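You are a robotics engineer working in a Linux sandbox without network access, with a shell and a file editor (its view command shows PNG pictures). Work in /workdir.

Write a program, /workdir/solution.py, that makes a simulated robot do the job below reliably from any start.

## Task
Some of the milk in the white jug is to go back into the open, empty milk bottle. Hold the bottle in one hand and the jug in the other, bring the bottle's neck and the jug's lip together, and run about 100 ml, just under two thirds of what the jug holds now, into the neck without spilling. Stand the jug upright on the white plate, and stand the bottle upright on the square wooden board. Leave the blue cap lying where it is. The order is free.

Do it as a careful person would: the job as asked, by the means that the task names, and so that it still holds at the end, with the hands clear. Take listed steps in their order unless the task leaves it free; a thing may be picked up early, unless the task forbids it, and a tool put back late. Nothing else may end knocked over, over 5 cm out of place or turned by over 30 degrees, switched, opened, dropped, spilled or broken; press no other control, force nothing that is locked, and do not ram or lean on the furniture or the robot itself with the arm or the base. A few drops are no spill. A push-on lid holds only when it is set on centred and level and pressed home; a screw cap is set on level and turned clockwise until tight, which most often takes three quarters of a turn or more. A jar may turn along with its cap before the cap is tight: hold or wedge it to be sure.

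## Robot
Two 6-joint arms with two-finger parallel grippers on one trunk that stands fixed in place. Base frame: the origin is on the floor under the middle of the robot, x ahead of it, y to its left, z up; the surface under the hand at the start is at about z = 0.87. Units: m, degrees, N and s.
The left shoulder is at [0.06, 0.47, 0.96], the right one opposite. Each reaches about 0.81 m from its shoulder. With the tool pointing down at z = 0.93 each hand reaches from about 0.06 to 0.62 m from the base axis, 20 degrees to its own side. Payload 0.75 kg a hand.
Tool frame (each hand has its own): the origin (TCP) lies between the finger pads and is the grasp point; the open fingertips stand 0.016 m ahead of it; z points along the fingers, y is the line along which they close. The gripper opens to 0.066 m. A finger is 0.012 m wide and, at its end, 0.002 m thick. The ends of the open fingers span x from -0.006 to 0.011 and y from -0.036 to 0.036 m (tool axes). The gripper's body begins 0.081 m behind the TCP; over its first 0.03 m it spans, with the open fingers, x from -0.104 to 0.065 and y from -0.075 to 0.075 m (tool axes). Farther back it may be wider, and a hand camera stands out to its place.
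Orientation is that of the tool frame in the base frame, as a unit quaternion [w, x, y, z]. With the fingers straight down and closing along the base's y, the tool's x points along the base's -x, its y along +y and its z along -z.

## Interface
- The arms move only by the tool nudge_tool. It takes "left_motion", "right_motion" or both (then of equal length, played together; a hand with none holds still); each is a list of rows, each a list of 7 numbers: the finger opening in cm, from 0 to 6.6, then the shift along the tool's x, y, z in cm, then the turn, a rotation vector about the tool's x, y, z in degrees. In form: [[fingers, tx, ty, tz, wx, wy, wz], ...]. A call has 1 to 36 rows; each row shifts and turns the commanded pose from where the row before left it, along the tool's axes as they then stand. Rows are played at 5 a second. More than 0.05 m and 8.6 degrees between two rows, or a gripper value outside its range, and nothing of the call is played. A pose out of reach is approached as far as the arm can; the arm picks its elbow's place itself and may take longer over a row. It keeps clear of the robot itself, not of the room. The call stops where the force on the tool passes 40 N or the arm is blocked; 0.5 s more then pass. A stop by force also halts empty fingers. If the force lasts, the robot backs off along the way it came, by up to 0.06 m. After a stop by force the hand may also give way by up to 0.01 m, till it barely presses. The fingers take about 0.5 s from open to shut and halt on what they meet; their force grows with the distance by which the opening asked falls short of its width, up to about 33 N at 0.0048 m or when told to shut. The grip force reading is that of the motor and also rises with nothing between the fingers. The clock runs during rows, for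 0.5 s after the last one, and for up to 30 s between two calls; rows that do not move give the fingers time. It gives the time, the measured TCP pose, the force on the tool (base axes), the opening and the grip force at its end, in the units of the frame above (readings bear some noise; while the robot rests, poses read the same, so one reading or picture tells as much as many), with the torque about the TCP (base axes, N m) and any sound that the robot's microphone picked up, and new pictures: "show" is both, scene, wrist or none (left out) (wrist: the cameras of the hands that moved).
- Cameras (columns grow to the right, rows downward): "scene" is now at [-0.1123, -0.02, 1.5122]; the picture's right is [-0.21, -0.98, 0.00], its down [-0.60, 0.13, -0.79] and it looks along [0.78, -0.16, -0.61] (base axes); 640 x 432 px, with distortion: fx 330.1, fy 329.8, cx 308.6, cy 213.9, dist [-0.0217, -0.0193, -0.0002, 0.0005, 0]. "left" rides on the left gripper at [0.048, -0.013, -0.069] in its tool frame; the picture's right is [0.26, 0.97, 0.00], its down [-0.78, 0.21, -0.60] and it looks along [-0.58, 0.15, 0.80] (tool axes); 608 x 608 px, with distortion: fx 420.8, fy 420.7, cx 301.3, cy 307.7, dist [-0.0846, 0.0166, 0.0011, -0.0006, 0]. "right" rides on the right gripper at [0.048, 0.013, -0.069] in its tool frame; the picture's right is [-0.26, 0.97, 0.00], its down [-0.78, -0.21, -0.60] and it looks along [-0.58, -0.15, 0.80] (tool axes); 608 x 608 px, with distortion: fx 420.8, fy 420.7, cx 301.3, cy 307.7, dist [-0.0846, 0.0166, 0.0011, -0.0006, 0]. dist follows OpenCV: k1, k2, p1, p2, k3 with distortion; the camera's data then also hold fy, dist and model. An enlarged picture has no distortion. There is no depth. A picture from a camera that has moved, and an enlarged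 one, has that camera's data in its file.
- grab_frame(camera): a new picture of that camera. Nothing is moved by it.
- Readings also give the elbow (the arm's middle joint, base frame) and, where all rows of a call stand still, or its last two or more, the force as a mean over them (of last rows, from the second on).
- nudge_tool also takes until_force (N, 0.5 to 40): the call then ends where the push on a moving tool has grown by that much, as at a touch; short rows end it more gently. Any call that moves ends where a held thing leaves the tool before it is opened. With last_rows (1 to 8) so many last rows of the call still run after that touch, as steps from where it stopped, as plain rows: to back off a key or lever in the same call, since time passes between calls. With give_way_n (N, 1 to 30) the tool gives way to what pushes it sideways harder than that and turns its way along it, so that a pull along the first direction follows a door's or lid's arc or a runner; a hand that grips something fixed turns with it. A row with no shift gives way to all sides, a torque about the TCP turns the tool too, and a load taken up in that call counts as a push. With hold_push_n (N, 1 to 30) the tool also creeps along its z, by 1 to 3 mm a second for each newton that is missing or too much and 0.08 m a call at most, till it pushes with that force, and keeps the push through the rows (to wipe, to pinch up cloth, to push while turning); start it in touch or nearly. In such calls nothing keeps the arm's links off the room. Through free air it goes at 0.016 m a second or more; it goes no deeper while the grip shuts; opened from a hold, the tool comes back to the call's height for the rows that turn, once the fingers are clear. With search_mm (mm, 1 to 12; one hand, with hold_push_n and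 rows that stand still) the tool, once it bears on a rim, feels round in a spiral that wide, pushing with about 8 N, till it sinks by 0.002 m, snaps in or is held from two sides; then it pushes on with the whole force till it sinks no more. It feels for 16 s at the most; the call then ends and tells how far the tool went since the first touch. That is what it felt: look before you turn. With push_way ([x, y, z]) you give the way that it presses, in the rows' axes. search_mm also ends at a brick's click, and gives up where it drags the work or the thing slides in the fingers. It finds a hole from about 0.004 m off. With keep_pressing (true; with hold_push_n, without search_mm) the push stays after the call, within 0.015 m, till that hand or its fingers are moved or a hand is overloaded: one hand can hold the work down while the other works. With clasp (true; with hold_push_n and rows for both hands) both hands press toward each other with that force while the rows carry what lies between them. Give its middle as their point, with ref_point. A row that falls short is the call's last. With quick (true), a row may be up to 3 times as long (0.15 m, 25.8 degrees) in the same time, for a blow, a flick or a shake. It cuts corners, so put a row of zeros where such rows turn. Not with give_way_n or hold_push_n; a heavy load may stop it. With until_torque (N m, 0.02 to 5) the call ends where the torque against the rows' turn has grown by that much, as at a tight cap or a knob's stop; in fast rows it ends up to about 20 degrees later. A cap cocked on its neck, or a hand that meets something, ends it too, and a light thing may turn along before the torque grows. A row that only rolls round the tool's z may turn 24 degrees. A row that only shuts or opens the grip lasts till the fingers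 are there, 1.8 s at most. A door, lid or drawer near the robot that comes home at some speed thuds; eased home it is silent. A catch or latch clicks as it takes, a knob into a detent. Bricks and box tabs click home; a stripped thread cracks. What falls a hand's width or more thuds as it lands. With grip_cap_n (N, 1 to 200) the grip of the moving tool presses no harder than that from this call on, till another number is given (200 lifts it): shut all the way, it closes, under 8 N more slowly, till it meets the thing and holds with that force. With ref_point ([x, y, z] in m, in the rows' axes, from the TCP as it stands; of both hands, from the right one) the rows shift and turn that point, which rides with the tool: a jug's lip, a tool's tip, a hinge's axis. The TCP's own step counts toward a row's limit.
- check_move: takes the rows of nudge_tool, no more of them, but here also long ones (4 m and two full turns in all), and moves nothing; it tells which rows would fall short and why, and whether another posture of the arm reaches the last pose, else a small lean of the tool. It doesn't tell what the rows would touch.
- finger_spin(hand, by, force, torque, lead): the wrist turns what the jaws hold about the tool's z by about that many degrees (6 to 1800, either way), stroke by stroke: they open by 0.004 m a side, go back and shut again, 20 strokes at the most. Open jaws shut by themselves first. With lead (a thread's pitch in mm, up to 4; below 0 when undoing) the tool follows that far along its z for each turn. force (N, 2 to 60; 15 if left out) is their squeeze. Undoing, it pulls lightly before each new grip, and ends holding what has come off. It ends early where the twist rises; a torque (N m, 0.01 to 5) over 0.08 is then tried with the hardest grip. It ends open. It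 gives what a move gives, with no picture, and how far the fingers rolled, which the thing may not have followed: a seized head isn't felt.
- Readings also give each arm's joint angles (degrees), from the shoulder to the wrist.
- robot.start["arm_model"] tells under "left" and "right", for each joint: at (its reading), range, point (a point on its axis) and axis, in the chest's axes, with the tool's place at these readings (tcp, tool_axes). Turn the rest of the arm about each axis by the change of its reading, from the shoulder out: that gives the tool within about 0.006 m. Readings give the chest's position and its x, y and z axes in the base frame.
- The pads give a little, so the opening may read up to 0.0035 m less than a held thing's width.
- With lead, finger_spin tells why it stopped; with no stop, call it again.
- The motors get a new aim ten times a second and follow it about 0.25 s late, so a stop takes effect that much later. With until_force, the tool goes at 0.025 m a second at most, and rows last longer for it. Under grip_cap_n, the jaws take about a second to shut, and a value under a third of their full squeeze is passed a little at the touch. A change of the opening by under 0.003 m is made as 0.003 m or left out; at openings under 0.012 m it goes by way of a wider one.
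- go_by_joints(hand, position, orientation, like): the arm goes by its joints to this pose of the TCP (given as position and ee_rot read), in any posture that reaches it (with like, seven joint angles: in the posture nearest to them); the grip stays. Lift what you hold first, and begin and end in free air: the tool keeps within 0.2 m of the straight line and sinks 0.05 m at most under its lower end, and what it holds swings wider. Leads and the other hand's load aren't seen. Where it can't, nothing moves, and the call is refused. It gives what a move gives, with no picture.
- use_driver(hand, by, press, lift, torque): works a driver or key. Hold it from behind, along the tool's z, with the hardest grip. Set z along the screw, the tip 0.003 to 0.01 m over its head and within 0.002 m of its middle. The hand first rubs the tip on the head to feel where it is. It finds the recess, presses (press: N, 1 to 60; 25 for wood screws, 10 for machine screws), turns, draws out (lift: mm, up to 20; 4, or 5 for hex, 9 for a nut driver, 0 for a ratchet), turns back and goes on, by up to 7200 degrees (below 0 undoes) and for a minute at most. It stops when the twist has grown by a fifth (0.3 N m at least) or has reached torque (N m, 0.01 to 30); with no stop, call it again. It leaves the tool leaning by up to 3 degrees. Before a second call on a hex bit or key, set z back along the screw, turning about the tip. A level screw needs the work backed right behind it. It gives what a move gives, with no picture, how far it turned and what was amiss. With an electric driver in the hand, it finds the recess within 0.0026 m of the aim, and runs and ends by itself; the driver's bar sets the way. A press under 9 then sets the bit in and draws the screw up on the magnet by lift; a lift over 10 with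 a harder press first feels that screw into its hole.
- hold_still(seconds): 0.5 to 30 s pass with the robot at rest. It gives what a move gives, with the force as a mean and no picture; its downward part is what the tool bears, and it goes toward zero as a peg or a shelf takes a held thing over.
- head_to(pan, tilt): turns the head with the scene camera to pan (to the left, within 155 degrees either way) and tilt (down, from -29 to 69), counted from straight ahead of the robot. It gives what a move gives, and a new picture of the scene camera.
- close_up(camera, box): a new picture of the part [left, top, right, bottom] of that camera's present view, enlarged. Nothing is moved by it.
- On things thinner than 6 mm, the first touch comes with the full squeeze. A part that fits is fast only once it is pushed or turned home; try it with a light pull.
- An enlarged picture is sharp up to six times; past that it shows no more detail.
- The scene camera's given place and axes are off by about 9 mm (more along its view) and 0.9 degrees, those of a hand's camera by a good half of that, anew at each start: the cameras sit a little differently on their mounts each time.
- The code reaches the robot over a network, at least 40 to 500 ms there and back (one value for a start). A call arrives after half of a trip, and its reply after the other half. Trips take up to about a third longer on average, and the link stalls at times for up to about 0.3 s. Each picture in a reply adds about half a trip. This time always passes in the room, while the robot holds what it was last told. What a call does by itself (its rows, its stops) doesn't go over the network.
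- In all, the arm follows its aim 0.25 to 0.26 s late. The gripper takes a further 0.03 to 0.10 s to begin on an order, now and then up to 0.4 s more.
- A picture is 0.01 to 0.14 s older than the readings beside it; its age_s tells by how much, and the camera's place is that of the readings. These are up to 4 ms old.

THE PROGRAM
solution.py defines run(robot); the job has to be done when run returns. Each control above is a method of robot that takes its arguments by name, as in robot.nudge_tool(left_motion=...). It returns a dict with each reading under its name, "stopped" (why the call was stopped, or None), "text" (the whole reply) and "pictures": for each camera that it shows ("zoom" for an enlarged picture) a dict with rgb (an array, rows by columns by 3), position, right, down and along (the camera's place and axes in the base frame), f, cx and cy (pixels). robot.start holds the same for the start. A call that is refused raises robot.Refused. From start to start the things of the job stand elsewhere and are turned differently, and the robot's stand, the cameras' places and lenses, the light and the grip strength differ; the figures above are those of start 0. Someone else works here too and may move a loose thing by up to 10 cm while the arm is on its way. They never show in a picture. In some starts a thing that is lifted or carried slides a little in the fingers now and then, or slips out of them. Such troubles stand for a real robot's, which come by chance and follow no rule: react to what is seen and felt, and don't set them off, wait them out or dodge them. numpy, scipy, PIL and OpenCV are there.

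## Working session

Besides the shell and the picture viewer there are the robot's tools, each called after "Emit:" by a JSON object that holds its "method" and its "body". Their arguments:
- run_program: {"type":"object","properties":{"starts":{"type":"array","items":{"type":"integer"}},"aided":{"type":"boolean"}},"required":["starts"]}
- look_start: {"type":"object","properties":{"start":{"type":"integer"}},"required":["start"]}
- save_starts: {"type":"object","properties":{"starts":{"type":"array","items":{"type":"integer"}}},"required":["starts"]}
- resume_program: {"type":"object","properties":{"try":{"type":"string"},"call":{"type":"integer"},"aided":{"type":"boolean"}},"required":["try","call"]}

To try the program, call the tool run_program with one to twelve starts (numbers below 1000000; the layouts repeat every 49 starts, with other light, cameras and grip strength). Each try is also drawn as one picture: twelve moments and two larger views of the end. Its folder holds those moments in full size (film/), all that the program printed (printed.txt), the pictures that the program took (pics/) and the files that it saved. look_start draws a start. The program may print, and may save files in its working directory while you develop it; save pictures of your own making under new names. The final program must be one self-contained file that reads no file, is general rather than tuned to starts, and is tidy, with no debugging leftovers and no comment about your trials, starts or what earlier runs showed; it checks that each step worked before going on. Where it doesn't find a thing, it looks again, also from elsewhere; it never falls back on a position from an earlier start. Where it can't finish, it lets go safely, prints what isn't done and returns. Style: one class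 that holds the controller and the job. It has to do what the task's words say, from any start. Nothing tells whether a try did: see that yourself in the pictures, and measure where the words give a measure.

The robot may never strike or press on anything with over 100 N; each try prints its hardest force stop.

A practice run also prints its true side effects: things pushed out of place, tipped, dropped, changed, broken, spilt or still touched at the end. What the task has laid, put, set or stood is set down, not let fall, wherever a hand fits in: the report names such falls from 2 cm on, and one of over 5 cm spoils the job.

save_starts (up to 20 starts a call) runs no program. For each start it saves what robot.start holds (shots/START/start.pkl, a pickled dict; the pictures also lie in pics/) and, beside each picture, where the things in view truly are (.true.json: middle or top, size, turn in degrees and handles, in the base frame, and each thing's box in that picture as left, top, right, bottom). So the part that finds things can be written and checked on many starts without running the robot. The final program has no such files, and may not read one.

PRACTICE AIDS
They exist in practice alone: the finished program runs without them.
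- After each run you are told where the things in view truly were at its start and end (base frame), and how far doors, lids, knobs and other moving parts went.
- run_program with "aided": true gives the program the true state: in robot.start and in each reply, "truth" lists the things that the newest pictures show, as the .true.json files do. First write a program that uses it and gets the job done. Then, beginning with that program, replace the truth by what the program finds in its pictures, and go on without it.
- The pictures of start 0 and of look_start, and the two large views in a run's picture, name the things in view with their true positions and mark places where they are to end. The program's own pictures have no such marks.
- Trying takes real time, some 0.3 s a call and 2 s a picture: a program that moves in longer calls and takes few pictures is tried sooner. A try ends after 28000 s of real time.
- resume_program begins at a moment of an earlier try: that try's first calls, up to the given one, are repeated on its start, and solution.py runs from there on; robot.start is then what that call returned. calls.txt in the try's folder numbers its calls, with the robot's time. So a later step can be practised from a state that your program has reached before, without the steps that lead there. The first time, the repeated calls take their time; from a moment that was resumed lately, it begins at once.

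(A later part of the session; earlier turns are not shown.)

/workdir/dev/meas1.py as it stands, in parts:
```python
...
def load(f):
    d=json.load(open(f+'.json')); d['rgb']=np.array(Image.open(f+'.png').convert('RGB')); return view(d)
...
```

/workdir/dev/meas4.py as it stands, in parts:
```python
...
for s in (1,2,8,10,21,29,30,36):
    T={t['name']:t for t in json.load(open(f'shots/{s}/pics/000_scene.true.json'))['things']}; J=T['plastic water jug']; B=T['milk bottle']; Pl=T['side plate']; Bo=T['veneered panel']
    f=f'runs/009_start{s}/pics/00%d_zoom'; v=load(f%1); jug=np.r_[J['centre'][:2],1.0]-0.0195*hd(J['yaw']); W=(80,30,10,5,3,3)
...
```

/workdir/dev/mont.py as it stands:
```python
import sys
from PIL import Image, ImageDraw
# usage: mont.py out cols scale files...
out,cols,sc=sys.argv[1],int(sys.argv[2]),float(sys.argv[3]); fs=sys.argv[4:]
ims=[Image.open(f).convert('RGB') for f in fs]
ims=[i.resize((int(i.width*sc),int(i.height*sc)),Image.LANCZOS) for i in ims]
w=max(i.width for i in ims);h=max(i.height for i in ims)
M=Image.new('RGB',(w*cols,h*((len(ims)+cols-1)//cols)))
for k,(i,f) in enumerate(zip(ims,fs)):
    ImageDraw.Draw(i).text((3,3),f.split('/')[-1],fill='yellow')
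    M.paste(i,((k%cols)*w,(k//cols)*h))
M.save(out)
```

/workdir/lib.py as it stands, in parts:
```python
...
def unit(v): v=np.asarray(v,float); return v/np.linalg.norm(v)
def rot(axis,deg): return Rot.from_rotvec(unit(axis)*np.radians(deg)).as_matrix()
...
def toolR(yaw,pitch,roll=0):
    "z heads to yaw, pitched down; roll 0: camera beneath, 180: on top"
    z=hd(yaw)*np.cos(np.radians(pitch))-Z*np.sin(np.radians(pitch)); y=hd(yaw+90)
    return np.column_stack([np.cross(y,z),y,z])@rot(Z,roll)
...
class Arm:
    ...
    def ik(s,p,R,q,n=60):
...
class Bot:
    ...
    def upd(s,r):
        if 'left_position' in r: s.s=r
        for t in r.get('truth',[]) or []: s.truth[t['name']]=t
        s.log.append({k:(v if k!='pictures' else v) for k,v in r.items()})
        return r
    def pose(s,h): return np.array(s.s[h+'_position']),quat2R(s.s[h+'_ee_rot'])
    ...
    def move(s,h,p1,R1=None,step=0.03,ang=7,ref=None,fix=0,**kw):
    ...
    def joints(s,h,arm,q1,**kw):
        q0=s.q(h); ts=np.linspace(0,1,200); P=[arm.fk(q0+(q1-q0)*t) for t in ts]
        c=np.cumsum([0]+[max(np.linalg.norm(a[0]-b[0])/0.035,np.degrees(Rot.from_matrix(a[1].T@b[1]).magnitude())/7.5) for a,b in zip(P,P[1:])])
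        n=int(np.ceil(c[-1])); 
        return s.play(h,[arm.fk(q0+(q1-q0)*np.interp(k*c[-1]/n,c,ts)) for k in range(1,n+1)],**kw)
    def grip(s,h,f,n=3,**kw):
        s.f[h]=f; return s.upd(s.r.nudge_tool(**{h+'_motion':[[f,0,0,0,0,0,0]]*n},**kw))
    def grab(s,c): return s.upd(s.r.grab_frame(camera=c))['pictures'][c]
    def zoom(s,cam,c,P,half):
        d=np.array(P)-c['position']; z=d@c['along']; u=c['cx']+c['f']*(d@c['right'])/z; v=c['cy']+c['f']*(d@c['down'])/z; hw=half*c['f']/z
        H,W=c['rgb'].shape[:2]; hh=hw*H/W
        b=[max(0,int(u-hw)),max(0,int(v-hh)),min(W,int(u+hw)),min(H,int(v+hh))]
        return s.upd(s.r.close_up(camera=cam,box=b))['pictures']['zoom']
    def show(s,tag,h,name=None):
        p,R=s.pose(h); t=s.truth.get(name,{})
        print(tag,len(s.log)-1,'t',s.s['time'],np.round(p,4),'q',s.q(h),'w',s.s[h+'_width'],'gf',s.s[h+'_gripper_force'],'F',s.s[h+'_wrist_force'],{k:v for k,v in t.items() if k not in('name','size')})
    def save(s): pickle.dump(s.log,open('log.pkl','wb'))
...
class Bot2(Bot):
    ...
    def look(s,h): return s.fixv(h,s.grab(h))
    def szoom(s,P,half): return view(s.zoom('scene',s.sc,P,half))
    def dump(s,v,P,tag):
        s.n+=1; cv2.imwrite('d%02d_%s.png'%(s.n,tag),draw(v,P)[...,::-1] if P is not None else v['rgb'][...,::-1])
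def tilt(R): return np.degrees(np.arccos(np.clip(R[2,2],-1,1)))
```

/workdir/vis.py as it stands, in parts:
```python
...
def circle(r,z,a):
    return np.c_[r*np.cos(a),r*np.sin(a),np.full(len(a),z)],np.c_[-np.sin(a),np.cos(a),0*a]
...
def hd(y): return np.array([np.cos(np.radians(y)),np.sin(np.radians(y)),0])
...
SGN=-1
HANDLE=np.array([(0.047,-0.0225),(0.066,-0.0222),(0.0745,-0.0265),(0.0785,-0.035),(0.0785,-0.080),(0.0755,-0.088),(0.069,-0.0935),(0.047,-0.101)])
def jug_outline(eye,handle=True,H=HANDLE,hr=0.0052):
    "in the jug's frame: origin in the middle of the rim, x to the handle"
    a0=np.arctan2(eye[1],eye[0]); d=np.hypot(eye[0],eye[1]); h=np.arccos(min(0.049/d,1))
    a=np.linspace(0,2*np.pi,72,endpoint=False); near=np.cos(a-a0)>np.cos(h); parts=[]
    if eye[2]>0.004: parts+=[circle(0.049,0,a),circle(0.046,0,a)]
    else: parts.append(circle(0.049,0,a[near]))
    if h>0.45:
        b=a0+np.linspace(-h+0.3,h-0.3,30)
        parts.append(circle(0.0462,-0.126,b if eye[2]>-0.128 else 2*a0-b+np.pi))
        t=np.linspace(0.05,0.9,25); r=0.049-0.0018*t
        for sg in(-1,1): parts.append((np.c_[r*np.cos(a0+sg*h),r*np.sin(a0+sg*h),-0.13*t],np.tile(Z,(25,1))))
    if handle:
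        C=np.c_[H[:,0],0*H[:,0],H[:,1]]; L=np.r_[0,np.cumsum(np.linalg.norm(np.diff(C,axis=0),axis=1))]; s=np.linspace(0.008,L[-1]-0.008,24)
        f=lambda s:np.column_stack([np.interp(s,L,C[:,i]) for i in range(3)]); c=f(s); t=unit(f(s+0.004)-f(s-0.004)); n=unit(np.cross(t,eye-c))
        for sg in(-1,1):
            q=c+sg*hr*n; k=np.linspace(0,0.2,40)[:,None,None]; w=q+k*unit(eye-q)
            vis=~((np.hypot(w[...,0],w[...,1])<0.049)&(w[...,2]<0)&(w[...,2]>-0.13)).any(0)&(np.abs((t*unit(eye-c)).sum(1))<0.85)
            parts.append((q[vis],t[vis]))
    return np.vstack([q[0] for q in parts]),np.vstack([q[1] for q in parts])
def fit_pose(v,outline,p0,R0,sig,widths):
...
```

View /workdir/dev/v.png

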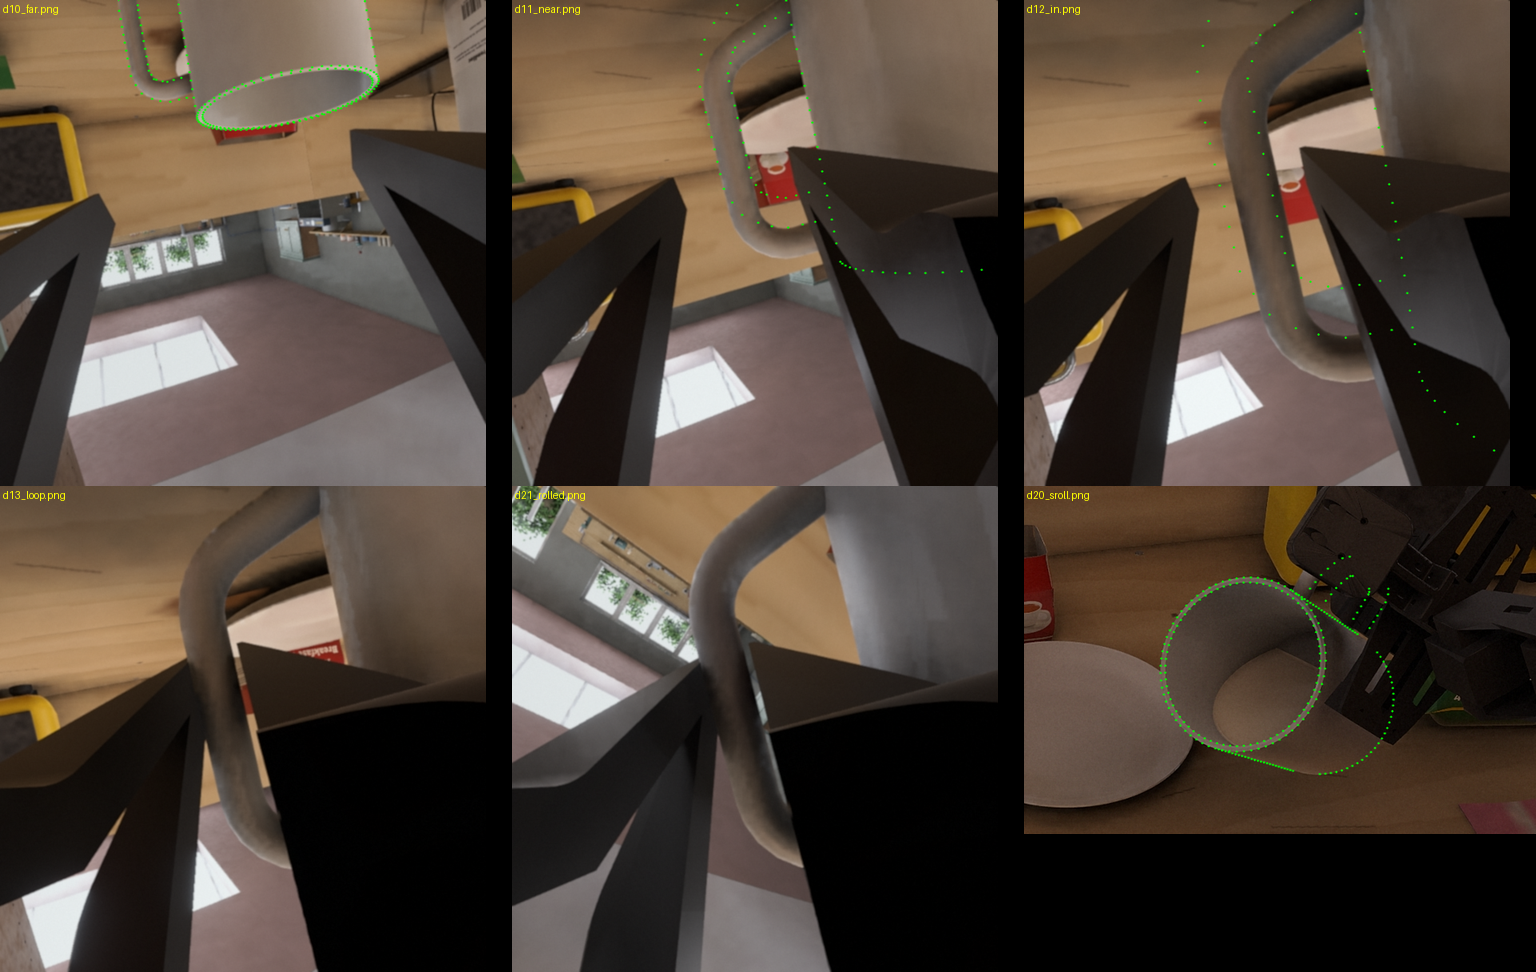

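```bash
cd /workdir && python3 - <<'E'
s=open('vis.py').read()
s=s.replace("(0.069,-0.0935),(0.047,-0.101)])","(0.069,-0.0935),(0.047,-0.101)])*1.019")
s=s.replace("0.049","0.05").replace("circle(0.046,0,a)","circle(0.0469,0,a)").replace("circle(0.0462,-0.126","circle(0.0471,-0.128").replace("hr=0.0052","hr=0.0053").replace("0.0175","0.018")
open('vis.py','w').write(s)
E
cat > solution.py <<'E'
import sys,os
sys.path.insert(0,'/workdir')
from lib import *
np.set_printoptions(precision=4,suppress=True,linewidth=200)
def run(robot):
    b=Bot2(robot); L=b.arm['left']; Rr=b.arm['right']
    B=b.truth['milk bottle']; Jg=b.truth['plastic water jug']
    jug=np.array([*Jg['centre'][:2],1.0])-0.0184*hd(Jg['yaw']); Rj=rot(Z,Jg['yaw'])
    neck=np.array([*B['centre'][:2],1.111])
    def tr(n='plastic water jug'): t=b.truth[n]; return t['centre'],t['yaw'],t['tilt']
    def sfit(tag,p,R,sig=[.012]*3+[.06]*3):
        v=b.szoom(p-0.04*R[:,2],0.15); j3,R3,i=fit_pose(v,jug_outline,p,R,sig,(80,30,10,5,3)); b.dump(v,i['P'],'s'+tag); pt,Rt=b.pose('right')
        print(tag,'scene',j3,'tilt %.1f'%tilt(R3),'sc %.2f'%i['score'],'in hand',Rt.T@(j3-pt),Rt.T@R3[:,2],tr(),b.s['right_width']); return j3,R3
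    def hfit(tag,p,R,sig,w,h='right',o=jug_outline):
        v=b.look(h); p1,R,i=fit_pose(v,o,p,R,sig,w); b.dump(v,i['P'],tag); print(tag,'hand',p1-p,'tilt %.1f'%tilt(R),'sc %.2f'%i['score']); return p1,R
    az=np.degrees(np.arctan2(jug[1]+0.47,jug[0]-0.06))
    b.move('right',jug+Z*0.075-hd(az)*0.035,toolR(az,90)); c=b.grab('right'); b.zoom('right',c,jug-Z*0.04,0.08)
    G=toolR(90,30); g=np.array([0.080,0,-0.050]); jp=jug
    b.move('right',jp+Rj@(g-G[:,2]*0.14+[-0.06,0,0.03]),Rj@G,fix=1)
    jp,Rj=hfit('far',jp,Rj,[.012]*3+[.05]*3,(100,60,30,10,5,3)); b.f['right']=3.0
    b.move('right',jp+Rj@(g-G[:,2]*0.05-G[:,0]*0.003),Rj@G,fix=2)
    jp,Rj=hfit('near',jp,Rj,[.005]*3+[.02]*3,(40,10,5,3))
    b.move('right',jp+Rj@(g-G[:,0]*0.003+G[:,2]*0.002),Rj@G,step=0.012,fix=2)
    jp,Rj=hfit('in',jp,Rj,[.003]*3+[.01]*3,(20,10,5,3))
    b.grip('right',0,5); b.show('loop','right'); hfit('loop',jp,Rj,[.003]*3+[.01]*3,(20,10,5,3))
    j,R=sfit('loop',jug,rot(Z,Jg['yaw'])); p,G=b.pose('right'); hp,hR=G.T@(j-p),G.T@R
    def chk(tag):
        nonlocal hp,hR
        p,G=b.pose('right'); j,R=sfit(tag,p+G@hp,G@hR); hp,hR=G.T@(j-p),G.T@R; return j,R
    # bottle
    az=np.degrees(np.arctan2(neck[1]-0.47,neck[0]-0.06)); R=toolR(az+20,15,180)
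    q,e=L.ik(neck-R[:,2]*0.16,R,[-az,0,110,-60,30,-110]); print(q,e)
    b.joints('left',L,q); b.show('pre','left'); n=neck; Rn=np.eye(3)
    for d in (0.07,0.04):
        b.move('left',n-Z*0.008-R[:,2]*d,R,fix=1)
        n,Rn=hfit('neck',n,Rn,[.012 if d>0.05 else 0.004]*3+[.03,.03,1e-5],(100,50,20,8,3) if d>0.05 else (40,15,5,3),'left',neck_outline)
    b.move('left',n-Z*0.008-R[:,0]*0.003-R[:,2]*0.006,R,step=0.012,fix=2)
    b.grip('left',0,6,grip_cap_n=15); b.show('neck','left')
    n,Rn=hfit('held',n,Rn,[.004]*3+[.03,.03,1e-5],(40,15,5,3),'left',neck_outline)
    pl,Rl=b.pose('left'); hn=Rl.T@(n-pl); print('hn',hn)
    b.move('left',pl+Z*0.035,step=0.01,fix=1)
    N=np.array([0.45,-0.04,1.14]); az=np.degrees(np.arctan2(N[1]-0.47,N[0]-0.06)); R=toolR(az+20,15,180)
    b.move('left',N-R@hn,R,fix=2); b.show('there','left'); print(tr('milk bottle'))
    p,G=b.pose('right')
    b.move('right',p+Z*0.04,step=0.01,fix=1); j,R=chk('lift')
    m=172; LIP=np.array([-0.047,0,0])
    def put(lip,t,**kw):
        R=rot(hd(m+90),t)@rot(Z,m+180); G=R@hR.T; b.move('right',lip-R@LIP-G@hp,G,ref=hp+hR@LIP,**kw)
    put(j+R@LIP+Z*0.13,10); chk('up')
    put(N-hd(m)*0.06+Z*0.045,45,fix=1); j,R=chk('t45'); b.show('t45','right')
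    def rel(tag):
        j,R=chk(tag); pl,Rl=b.pose('left'); n=pl+Rl@hn
        v=b.szoom(n,0.1); ns,_,i=fit_pose(v,neck_outline,n,np.eye(3),[.012]*3+[.03,.03,1e-5],(80,30,10,5,3)); b.dump(v,i['P'],'sn'+tag)
        print('   neck scene',ns,i['score'],'left',n,tr('milk bottle'),'lip',j+R@LIP)
        v=b.look('left'); jl,Rjl,i=fit_pose(v,jug_outline,j+n-ns,R,[.008]*3+[.04]*3,(100,50,20,8,3)); b.dump(v,i['P'],'l'+tag)
        print('   lip-neck scene',j+R@LIP-ns,'leftcam',jl+Rjl@LIP-n,i['score'],'tilt',tilt(Rjl),'call',len(b.log)-1)
        return ns
    ns=rel('t45')
    put(ns-hd(m)*0.02+Z*0.03,58,fix=1); ns=rel('t58')
    put(ns-hd(m)*0.008+Z*0.018,63,fix=1); ns=rel('t63')
    pickle.dump((b.mount,hp,hR,hn,ns,b.sc),open('/workdir/dev/state.pkl','wb'))
    b.save()
E
```

```text
(no output)
```

Emit:
{"method": "run_program", "body": {"starts": [32], "aided": true}}

```text
start 32: the program ran to its end; ended at 49 s after 54 calls; force stops 0; side effects: water jug tipped; milk is still touched; water jug is still touched; picture: runs/010_start32/film.png
truly, at the start (base frame, m): milk bottle middle [0.521, 0.035, 0.991], turned 108.0 degrees; plastic water jug middle [0.395, -0.258, 0.935], turned -27.0 degrees; side plate middle [0.607, -0.196, 0.88], turned -82.0 degrees; veneered panel middle [0.359, 0.229, 0.879], turned 120.0 degrees; dish cloth middle [0.382, -0.568, 0.871], its own corners [[0.476, -0.667, 0.871], [0.482, -0.479, 0.871], [0.294, -0.472, 0.871], [0.288, -0.66, 0.871]], 100% lying open; sandwich press switch middle [0.529, 0.39, 0.898], turned to -7.0 degrees (shut -7.0, open 7.0); packet of digestives middle [0.569, -0.58, 0.903], turned -100.0 degrees; sandwich press plate middle [0.643, 0.5, 0.963], turned to -0.0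 degrees (shut 0.0, open 100.0); sandwich press middle [0.666, 0.5, 0.904], turned -90.0 degrees
truly, at the end (base frame, m): milk bottle middle [0.444, -0.045, 1.027], turned 100.0 degrees; plastic water jug middle [0.524, -0.053, 1.192], turned 0.0 degrees; side plate middle [0.607, -0.196, 0.88], turned -82.0 degrees; veneered panel middle [0.359, 0.229, 0.879], turned 120.0 degrees; lid middle [0.32, -0.07, 0.877], turned 90.0 degrees; tea box middle [0.77, -0.157, 0.909], turned -90.0 degrees; kitchen scale middle [0.71, 0.18, 0.879], turned -90.0 degrees
truly, parts that move: sandwich press switch turns from -7 (shut) to 7 (open) degrees: -7 at the start, -7 to -7 on the way, -7 at the end; sandwich press plate turns from 0 (shut) to 100 (open) degrees: -0 at the start, -0 to -0 on the way, -0 at the end; radio volume knob turns from 0 (shut) to 270 (open) degrees: 0 at the start, 0 to 0 on the way, 0 at the end
.0315 1.1042] q [ 52.4  21.   81.  -80.3  28.4 -93.4] w 0.0363 gf 15.5 F [-6.1, 10.0, 0.9] {}
held hand [-0.0009 -0.0014 -0.0011] tilt 3.2 sc 0.66
hn [0.0089 0.0007 0.003 ]
there 33 t 36.0 [ 0.444  -0.0367  1.1356] q [  61.1   20.5   75.8  -70.8   29.  -103.6] w 0.0347 gf 15.1 F [-3.8, 6.3, -6.7] {}
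([0.447, -0.042, 1.024], 100.0, 4)
lift scene [ 0.3944 -0.2446  1.026 ] tilt 1.0 sc 0.65 in hand [-0.0282  0.078  -0.003 ] [-0.8037  0.0069 -0.595 ] ([0.401, -0.255, 0.971], -22.0, 1) 0.0105
up scene [ 0.3978 -0.2391  1.1727] tilt 11.1 sc 0.65 in hand [-0.022   0.0746 -0.0032] [-0.8143  0.0019 -0.5805] ([0.417, -0.247, 1.122], -5.0, 11) 0.0105
right hand out of reach, approached as far as the arm can: row 8 (row 8: the arm is stretched; short by 0.016 m and 2.0 degrees)
right hand out of reach, approached as far as the arm can: row 1 (row 1: the arm is stretched; short by 0.037 m and 5.0 degrees)
t45 scene [ 0.5132 -0.0806  1.1862] tilt 37.8 sc 0.69 in hand [-0.0134  0.091   0.0012] [-0.8222 -0.0065 -0.5691] ([0.558, -0.094, 1.157], -3.0, 38) 0.0105
t45 41 t 43.6 [ 0.5884 -0.1023  1.2344] q [ 27.   39.8  15.1  28.3  68.2 -69.8] w 0.0105 gf 25.5 F [-8.3, -4.6, -6.5] {}
t45 scene [ 0.5115 -0.0814  1.1934] tilt 38.8 sc 0.70 in hand [-0.0181  0.0877 -0.0034] [-0.8156  0.011  -0.5786] ([0.557, -0.094, 1.163], -3.0, 39) 0.0105
   neck scene [ 0.4446 -0.033   1.1316] 0.3403994732926463 left [ 0.4484 -0.0402  1.1466] ([0.447, -0.043, 1.027], 100.0, 4) lip [ 0.4753 -0.0754  1.1639]
   lip-neck scene [ 0.0308 -0.0424  0.0323] leftcam [ 0.0157 -0.0465  0.0264] 0.6541788625897367 tilt 40.481732643945875 call 44
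t58 scene [ 0.4918 -0.0359  1.2037] tilt 60.1 sc 0.42 in hand [-0.0159  0.0895  0.003 ] [-0.8247  0.0302 -0.5647] ([0.541, -0.046, 1.195], 4.0, 59) 0.0105
   neck scene [ 0.4458 -0.0333  1.1324] 0.2749889213491157 left [ 0.4482 -0.0402  1.1475] ([0.447, -0.044, 1.028], 100.0, 4) lip [ 0.4682 -0.036   1.1631]
   lip-neck scene [ 0.0224 -0.0028  0.0307] leftcam [ 0.0006 -0.0066  0.0272] 0.49908468137871476 tilt 60.553114040788586 call 49
t63 scene [ 0.4675 -0.0439  1.1967] tilt 63.6 sc 0.62 in hand [-0.0207  0.0934 -0.0057] [-0.7854  0.0157 -0.6188] ([0.524, -0.053, 1.192], 0.0, 63) 0.0105
   neck scene [ 0.4457 -0.0326  1.142 ] 0.4491973295103285 left [ 0.4459 -0.0419  1.147 ] ([0.444, -0.045, 1.027], 100.0, 4) lip [ 0.4466 -0.0439  1.1546]
   lip-neck scene [ 0.0009 -0.0113  0.0126] leftcam [-0.0111 -0.0117  0.0175] 0.5577677612053975 tilt 65.17994273194168 call 54
```

```bash
cd /workdir && head -c 2500 runs/010_start32/printed.txt; ls runs/010_start32; python3 dev/mont.py dev/v.png 4 0.65 runs/010_start32/d0[1-4]*.png runs/010_start32/d0[678]*.png runs/010_start32/d1[4-9]*.png runs/010_start32/d2*.png
```

```text
far hand [ 0.0132 -0.0065  0.0152] tilt 5.6 sc 0.35
near hand [-0.0047  0.0009 -0.0044] tilt 6.4 sc 0.19
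in hand [-0.0027  0.0012  0.0015] tilt 6.3 sc 0.14
loop 14 t 14.3 [ 0.457  -0.2942  0.9635] q [   6.2    3.3  122.5   72.9   43.6 -107.2] w 0.0105 gf 26.2 F [-4.6, -0.3, 2.7] {}
loop hand [ 0.006   0.0054 -0.004 ] tilt 5.9 sc 0.17
loop scene [ 0.3951 -0.2436  0.9908] tilt 0.3 sc 0.67 in hand [-0.0311  0.0784 -0.0047] [-0.8071 -0.004  -0.5905] ([0.4, -0.254, 0.935], -21.0, 0) 0.0105
[ 64.4952  -4.53   106.0297 -80.3879  40.1576 -89.837 ] 4.448813995528426e-05
pre 17 t 20.8 [0.3782 0.0966 1.1538] q [ 64.8  -4.6 105.8 -80.1  41.1 -90. ] w 0.0659 gf 0.0 F [0.6, 2.9, 3.0] {}
neck hand [-0.0002 -0.0047  0.0034] tilt 3.2 sc 0.70
neck hand [ 0.0001 -0.0002 -0.0012] tilt 3.1 sc 0.68
neck 27 t 30.8 [0.5155 0.0315 1.1042] q [ 52.4  21.   81.  -80.3  28.4 -93.4] w 0.0363 gf 15.5 F [-6.1, 10.0, 0.9] {}
held hand [-0.0009 -0.0014 -0.0011] tilt 3.2 sc 0.66
hn [0.0089 0.0007 0.003 ]
there 33 t 36.0 [ 0.444  -0.0367  1.1356] q [  61.1   20.5   75.8  -70.8   29.  -103.6] w 0.0347 gf 15.1 F [-3.8, 6.3, -6.7] {}
([0.447, -0.042, 1.024], 100.0, 4)
lift scene [ 0.3944 -0.2446  1.026 ] tilt 1.0 sc 0.65 in hand [-0.0282  0.078  -0.003 ] [-0.8037  0.0069 -0.595 ] ([0.401, -0.255, 0.971], -22.0, 1) 0.0105
up scene [ 0.3978 -0.2391  1.1727] tilt 11.1 sc 0.65 in hand [-0.022   0.0746 -0.0032] [-0.8143  0.0019 -0.5805] ([0.417, -0.247, 1.122], -5.0, 11) 0.0105
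right hand out of reach, approached as far as the arm can: row 8 (row 8: the arm is stretched; short by 0.016 m and 2.0 degrees)
right hand out of reach, approached as far as the arm can: row 1 (row 1: the arm is stretched; short by 0.037 m and 5.0 degrees)
t45 scene [ 0.5132 -0.0806  1.1862] tilt 37.8 sc 0.69 in hand [-0.0134  0.091   0.0012] [-0.8222 -0.0065 -0.5691] ([0.558, -0.094, 1.157], -3.0, 38) 0.0105
t45 41 t 43.6 [ 0.5884 -0.1023  1.2344] q [ 27.   39.8  15.1  28.3  68.2 -69.8] w 0.0105 gf 25.5 F [-8.3, -4.6, -6.5] {}
t45 scene [ 0.5115 -0.0814  1.1934] tilt 38.8 sc 0.70 in hand [-0.0181  0.0877 -0.0034] [-0.8156  0.011  -0.5786] ([0.557, -0.094, 1.163], -3.0, 39) 0.0105
   neck scene [ 0.4446 -0.033   1.1316] 0.3403994732926463 left [ 0.4484 -0.0402  1.1466] ([0.447, -0.043, 1.027], 100.0, 4) lip [ 0.4753 -0.0754  1.1639]
   lip-neck scene [ 0.0308 -0.0424  0.0323] leftcam [ 0.0157 -0.0465  0.0264] 0.6541788625897367 tilt 40.481732643945875 call 44
t58 scene [ 0.4918 -0.0359  1.2037] tilt 60.1 sc 0.42 in hand [-0.calls.txt
d01_far.png
d02_near.png
d03_in.png
d04_loop.png
d05_sloop.png
d06_neck.png
d07_neck.png
d08_held.png
d09_slift.png
d10_sup.png
d11_st45.png
d12_st45.png
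d13_snt45.png
d14_lt45.png
d15_st58.png
d16_snt58.png
d17_lt58.png
d18_st63.png
d19_snt63.png
d20_lt63.png
film
film.png
log.pkl
pics
printed.txt
solution.py
```

View /workdir/dev/v.png

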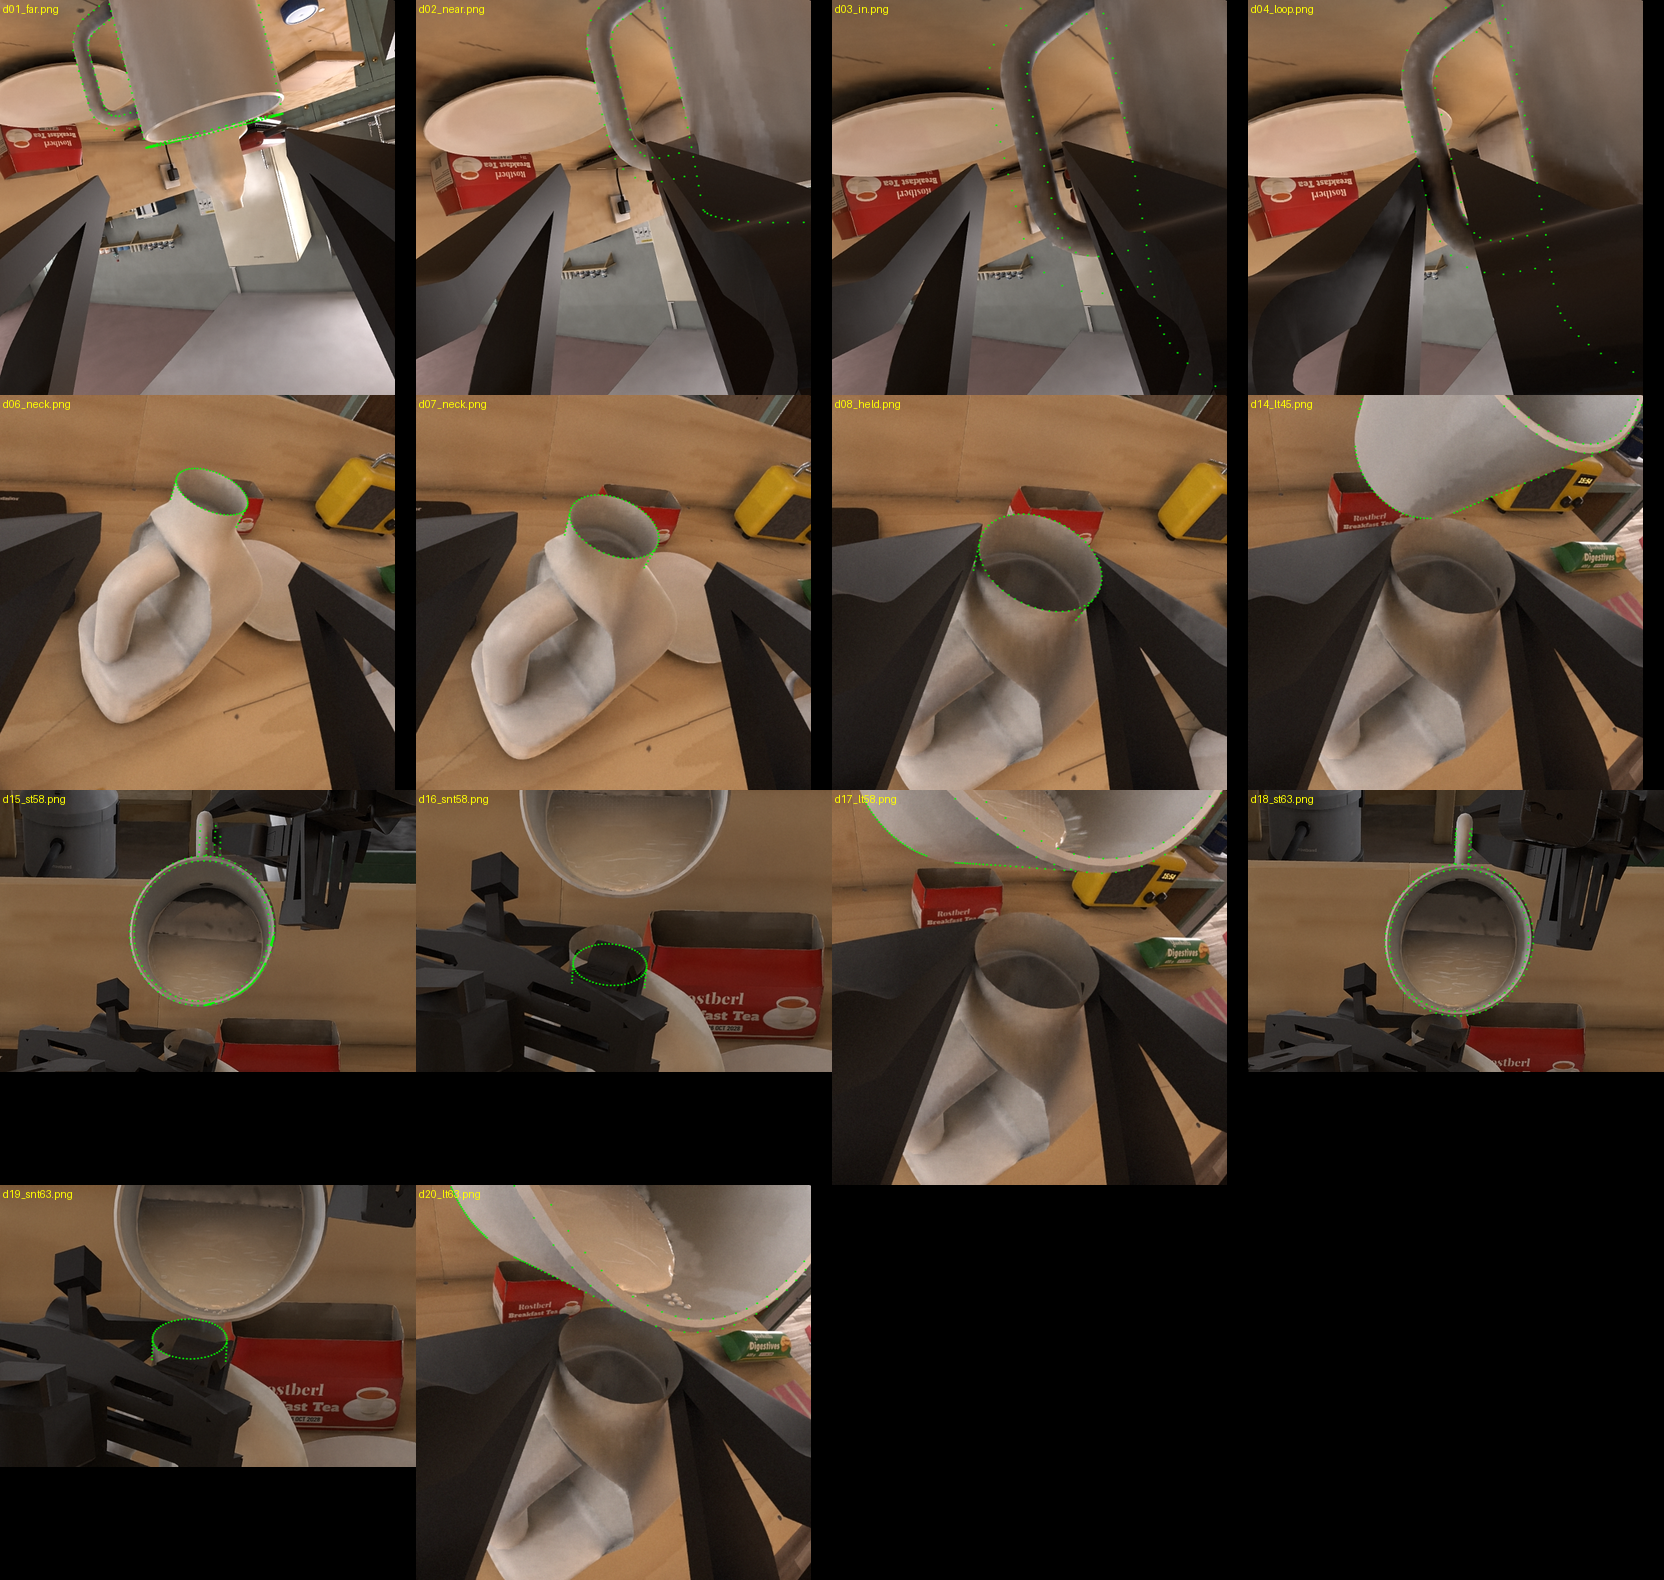

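```bash
cd /workdir && cat > solution.py <<'E'
import sys,os
sys.path.insert(0,'/workdir')
from lib import *
np.set_printoptions(precision=4,suppress=True,linewidth=200)
def run(robot):
    log=pickle.load(open('/workdir/runs/010_start32/log.pkl','rb'))
    b=Bot2(robot,log[0]); b.f={'left':0,'right':0}
    b.mount,hp,hR,hn,ns,b.sc=pickle.load(open('/workdir/dev/state.pkl','rb'))
    b.upd(robot.hold_still(seconds=0.5))
    def tr(n='plastic water jug'): t=b.truth[n]; return t['centre'],t['yaw'],t['tilt']
    LIP=np.array([-0.047,0,0]); m=175
    p,G=b.pose('right'); j=p+G@hp+[-0.008,-0.008,0.008]; R=G@hR; hp=G.T@(j-p)
    def rel(tag):
        nonlocal hp,hR
        pl,Rl=b.pose('left'); n=pl+Rl@hn; p,G=b.pose('right'); j=p+G@hp; R=G@hR
        v=b.look('left'); j,R,i=fit_pose(v,jug_outline,j,R,[.004]*3+[.01]*3,(50,20,8,3)); b.dump(v,i['P'],'l'+tag); hp,hR=G.T@(j-p),G.T@R
        b.dump(b.szoom(n+Z*0.03,0.12),None,'s'+tag)
        low=unit(-Z+R[:,2]*R[2,2])*0.047
        print(tag,'lip-neck',j+low-n,'%.2f'%i['score'],'tilt %.1f'%tilt(R),'call',len(b.log)-1,'t',b.s['time'],tr(),tr('milk bottle'),b.s['right_wrist_force'],b.s['left_wrist_force'])
        return n
    def put(lip,t,**kw):
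        R=rot(hd(m+90),t)@rot(Z,m+180); G=R@hR.T; b.move('right',lip-R@LIP-G@hp,G,ref=hp+hR@LIP,**kw)
    n=rel('0')
    for t in (65,66,67.5,69,70.5,72,73.5,75,76.5,78):
        put(n-hd(m)*0.005+Z*0.016,t,ang=0.7); n=rel(str(t))
    b.upd(robot.hold_still(seconds=3)); n=rel('wait')
    put(n-hd(m)*0.005+Z*0.018,64,ang=4); n=rel('back')
    b.save()
E
```

```text
(no output)
```

Emit:
{"method": "resume_program", "body": {"try": "010_start32", "call": 54, "aided": true}}

```text
start 32: the program ran to its end; ended at 72 s after 39 calls; force stops 0; side effects: water jug tipped; spilled 14 ml or g; milk is still touched; water jug is still touched; something was spilt; picture: runs/011_start32/film.png
truly, at the start (base frame, m): milk bottle middle [0.521, 0.035, 0.991], turned 108.0 degrees; plastic water jug middle [0.395, -0.258, 0.935], turned -27.0 degrees; side plate middle [0.607, -0.196, 0.88], turned -82.0 degrees; veneered panel middle [0.359, 0.229, 0.879], turned 120.0 degrees; dish cloth middle [0.382, -0.568, 0.871], its own corners [[0.476, -0.667, 0.871], [0.482, -0.479, 0.871], [0.294, -0.472, 0.871], [0.288, -0.66, 0.871]], 100% lying open; sandwich press switch middle [0.529, 0.39, 0.898], turned to -7.0 degrees (shut -7.0, open 7.0); packet of digestives middle [0.569, -0.58, 0.903], turned -100.0 degrees; sandwich press plate middle [0.643, 0.5, 0.963], turned to -0.0 degrees (shut 0.0, open 100.0); sandwich press middle [0.666, 0.5, 0.904], turned -90.0 degrees
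truly, at the end (base frame, m): milk bottle middle [0.446, -0.044, 1.03], turned 100.0 degrees; plastic water jug middle [0.541, -0.052, 1.214], turned -7.0 degrees; side plate middle [0.607, -0.196, 0.88], turned -82.0 degrees; veneered panel middle [0.359, 0.229, 0.879], turned 120.0 degrees; lid middle [0.32, -0.07, 0.877], turned 90.0 degrees; tea box middle [0.77, -0.157, 0.909], turned -90.0 degrees; kitchen scale middle [0.71, 0.18, 0.879], turned -90.0 degrees
truly, parts that move: sandwich press switch turns from -7 (shut) to 7 (open) degrees: -7 at the start, -7 to -7 on the way, -7 at the end; sandwich press plate turns from 0 (shut) to 100 (open) degrees: -0 at the start, -0 to -0 on the way, -0 at the end; radio volume knob turns from 0 (shut) to 270 (open) degrees: 0 at the start, 0 to 0 on the way, 0 at the end
0 lip-neck [-0.0113 -0.0111  0.0176] 0.53 tilt 65.1 call 3 t 50.8 ([0.524, -0.053, 1.192], 0.0, 63) ([0.444, -0.045, 1.027], 100.0, 4) [20.2, 10.4, 11.2] [-1.9, -0.7, -2.9]
65 lip-neck [-0.0127 -0.003   0.0252] 0.51 tilt 64.6 call 6 t 52.5 ([0.525, -0.045, 1.199], -4.0, 62) ([0.445, -0.044, 1.027], 100.0, 4) [-16.8, -13.1, -15.3] [-0.3, -1.1, -2.5]
66 lip-neck [0.0039 0.0022 0.0169] 0.53 tilt 65.9 call 9 t 54.0 ([0.541, -0.041, 1.193], -4.0, 64) ([0.446, -0.044, 1.028], 100.0, 4) [-18.7, -13.8, -16.9] [-0.2, -1.3, -2.0]
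67.5 lip-neck [0.0049 0.0046 0.01  ] 0.36 tilt 67.2 call 12 t 55.5 ([0.544, -0.041, 1.188], -3.0, 65) ([0.446, -0.044, 1.028], 100.0, 4) [12.4, 9.0, 7.5] [-0.9, -1.9, -2.1]
69 lip-neck [0.0065 0.0034 0.0091] 0.35 tilt 67.8 call 15 t 56.9 ([0.545, -0.042, 1.187], -4.0, 65) ([0.446, -0.044, 1.028], 100.0, 4) [21.9, 15.2, 9.9] [-0.3, -1.9, -3.9]
70.5 lip-neck [ 0.0078 -0.0023  0.0098] 0.36 tilt 70.6 call 18 t 58.5 ([0.545, -0.048, 1.193], -1.0, 68) ([0.446, -0.044, 1.028], 100.0, 4) [22.7, 15.2, 8.6] [0.1, -1.9, -2.7]
72 lip-neck [ 0.0088 -0.003   0.0167] 0.49 tilt 71.6 call 21 t 60.2 ([0.542, -0.045, 1.201], -4.0, 69) ([0.446, -0.044, 1.029], 100.0, 4) [22.1, 14.9, 8.1] [0.5, -1.4, -1.1]
73.5 lip-neck [0.0012 0.004  0.0154] 0.39 tilt 73.4 call 24 t 61.6 ([0.536, -0.04, 1.204], -5.0, 71) ([0.446, -0.044, 1.029], 100.0, 4) [21.9, 15.0, 8.8] [-0.1, -1.9, -1.9]
75 lip-neck [0.0017 0.0016 0.0166] 0.36 tilt 74.6 call 27 t 63.1 ([0.536, -0.042, 1.208], -3.0, 72) ([0.446, -0.044, 1.029], 100.0, 4) [21.5, 14.8, 7.8] [0.6, -1.3, -1.7]
76.5 lip-neck [ 0.0033 -0.0014  0.0163] 0.32 tilt 76.5 call 30 t 64.5 ([0.536, -0.045, 1.21], -3.0, 74) ([0.446, -0.044, 1.029], 100.0, 4) [20.4, 14.2, 6.5] [0.3, -1.6, -3.2]
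78 lip-neck [ 0.0065 -0.0021  0.0163] 0.30 tilt 77.8 call 33 t 66.0 ([0.538, -0.046, 1.212], -4.0, 76) ([0.446, -0.044, 1.03], 100.0, 4) [21.8, 12.4, 7.6] [1.3, -2.3, -1.7]
wait lip-neck [ 0.0056 -0.0022  0.0164] 0.35 tilt 77.9 call 36 t 69.8 ([0.537, -0.046, 1.213], -3.0, 76) ([0.446, -0.044, 1.03], 100.0, 4) [14.8, 7.9, 0.7] [0.8, -2.3, -1.7]
back lip-neck [ 0.0025 -0.01    0.0362] 0.42 tilt 65.7 call 39 t 71.5 ([0.541, -0.052, 1.214], -7.0, 64) ([0.446, -0.044, 1.03], 100.0, 4) [-19.2, -11.9, -17.1] [0.9, -2.6, -1.4]
```

```bash
cd /workdir && python3 dev/mont.py dev/v.png 4 0.65 runs/011_start32/d{05,11,13,15,17,19,21,23}_l*.png runs/011_start32/d{06,12,14,16,18,20,22,24}_s*.png; python3 - <<'E'
import pickle
d=pickle.load(open('runs/011_start32/log.pkl','rb'))
for r in d:
    for l in r.get('text','').split('\n'):
        if not any(l.startswith(k) for k in ('time','left','right','chest','head','taken')) and 'times' not in l: print(r.get('time'),l)
print(set(t['name'] for r in d for t in r.get('truth',[])))
print([t for t in d[-2]['truth']][:3])
E
```

```text
{'plastic water jug', 'veneered panel', 'kitchen scale', 'side plate', 'milk bottle', 'lid', 'tea box'}
[{'name': 'milk bottle', 'centre': [0.446, -0.044, 1.03], 'size': [0.118, 0.092, 0.243], 'yaw': 100.0, 'tilt': 4, 'foot_top_z': [0.903, 1.157], 'handles': [[0.439, 0.001, 1.053]]}, {'name': 'plastic water jug', 'centre': [0.54, -0.052, 1.214], 'size': [0.137, 0.098, 0.13], 'yaw': -7.0, 'tilt': 64, 'foot_top_z': [1.124, 1.305], 'handles': [[0.559, -0.055, 1.273]]}, {'name': 'side plate', 'centre': [0.607, -0.196, 0.88], 'size': [0.2, 0.197, 0.02], 'yaw': -82.0, 'tilt': 0, 'foot_top_z': [0.87, 0.89]}]
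```

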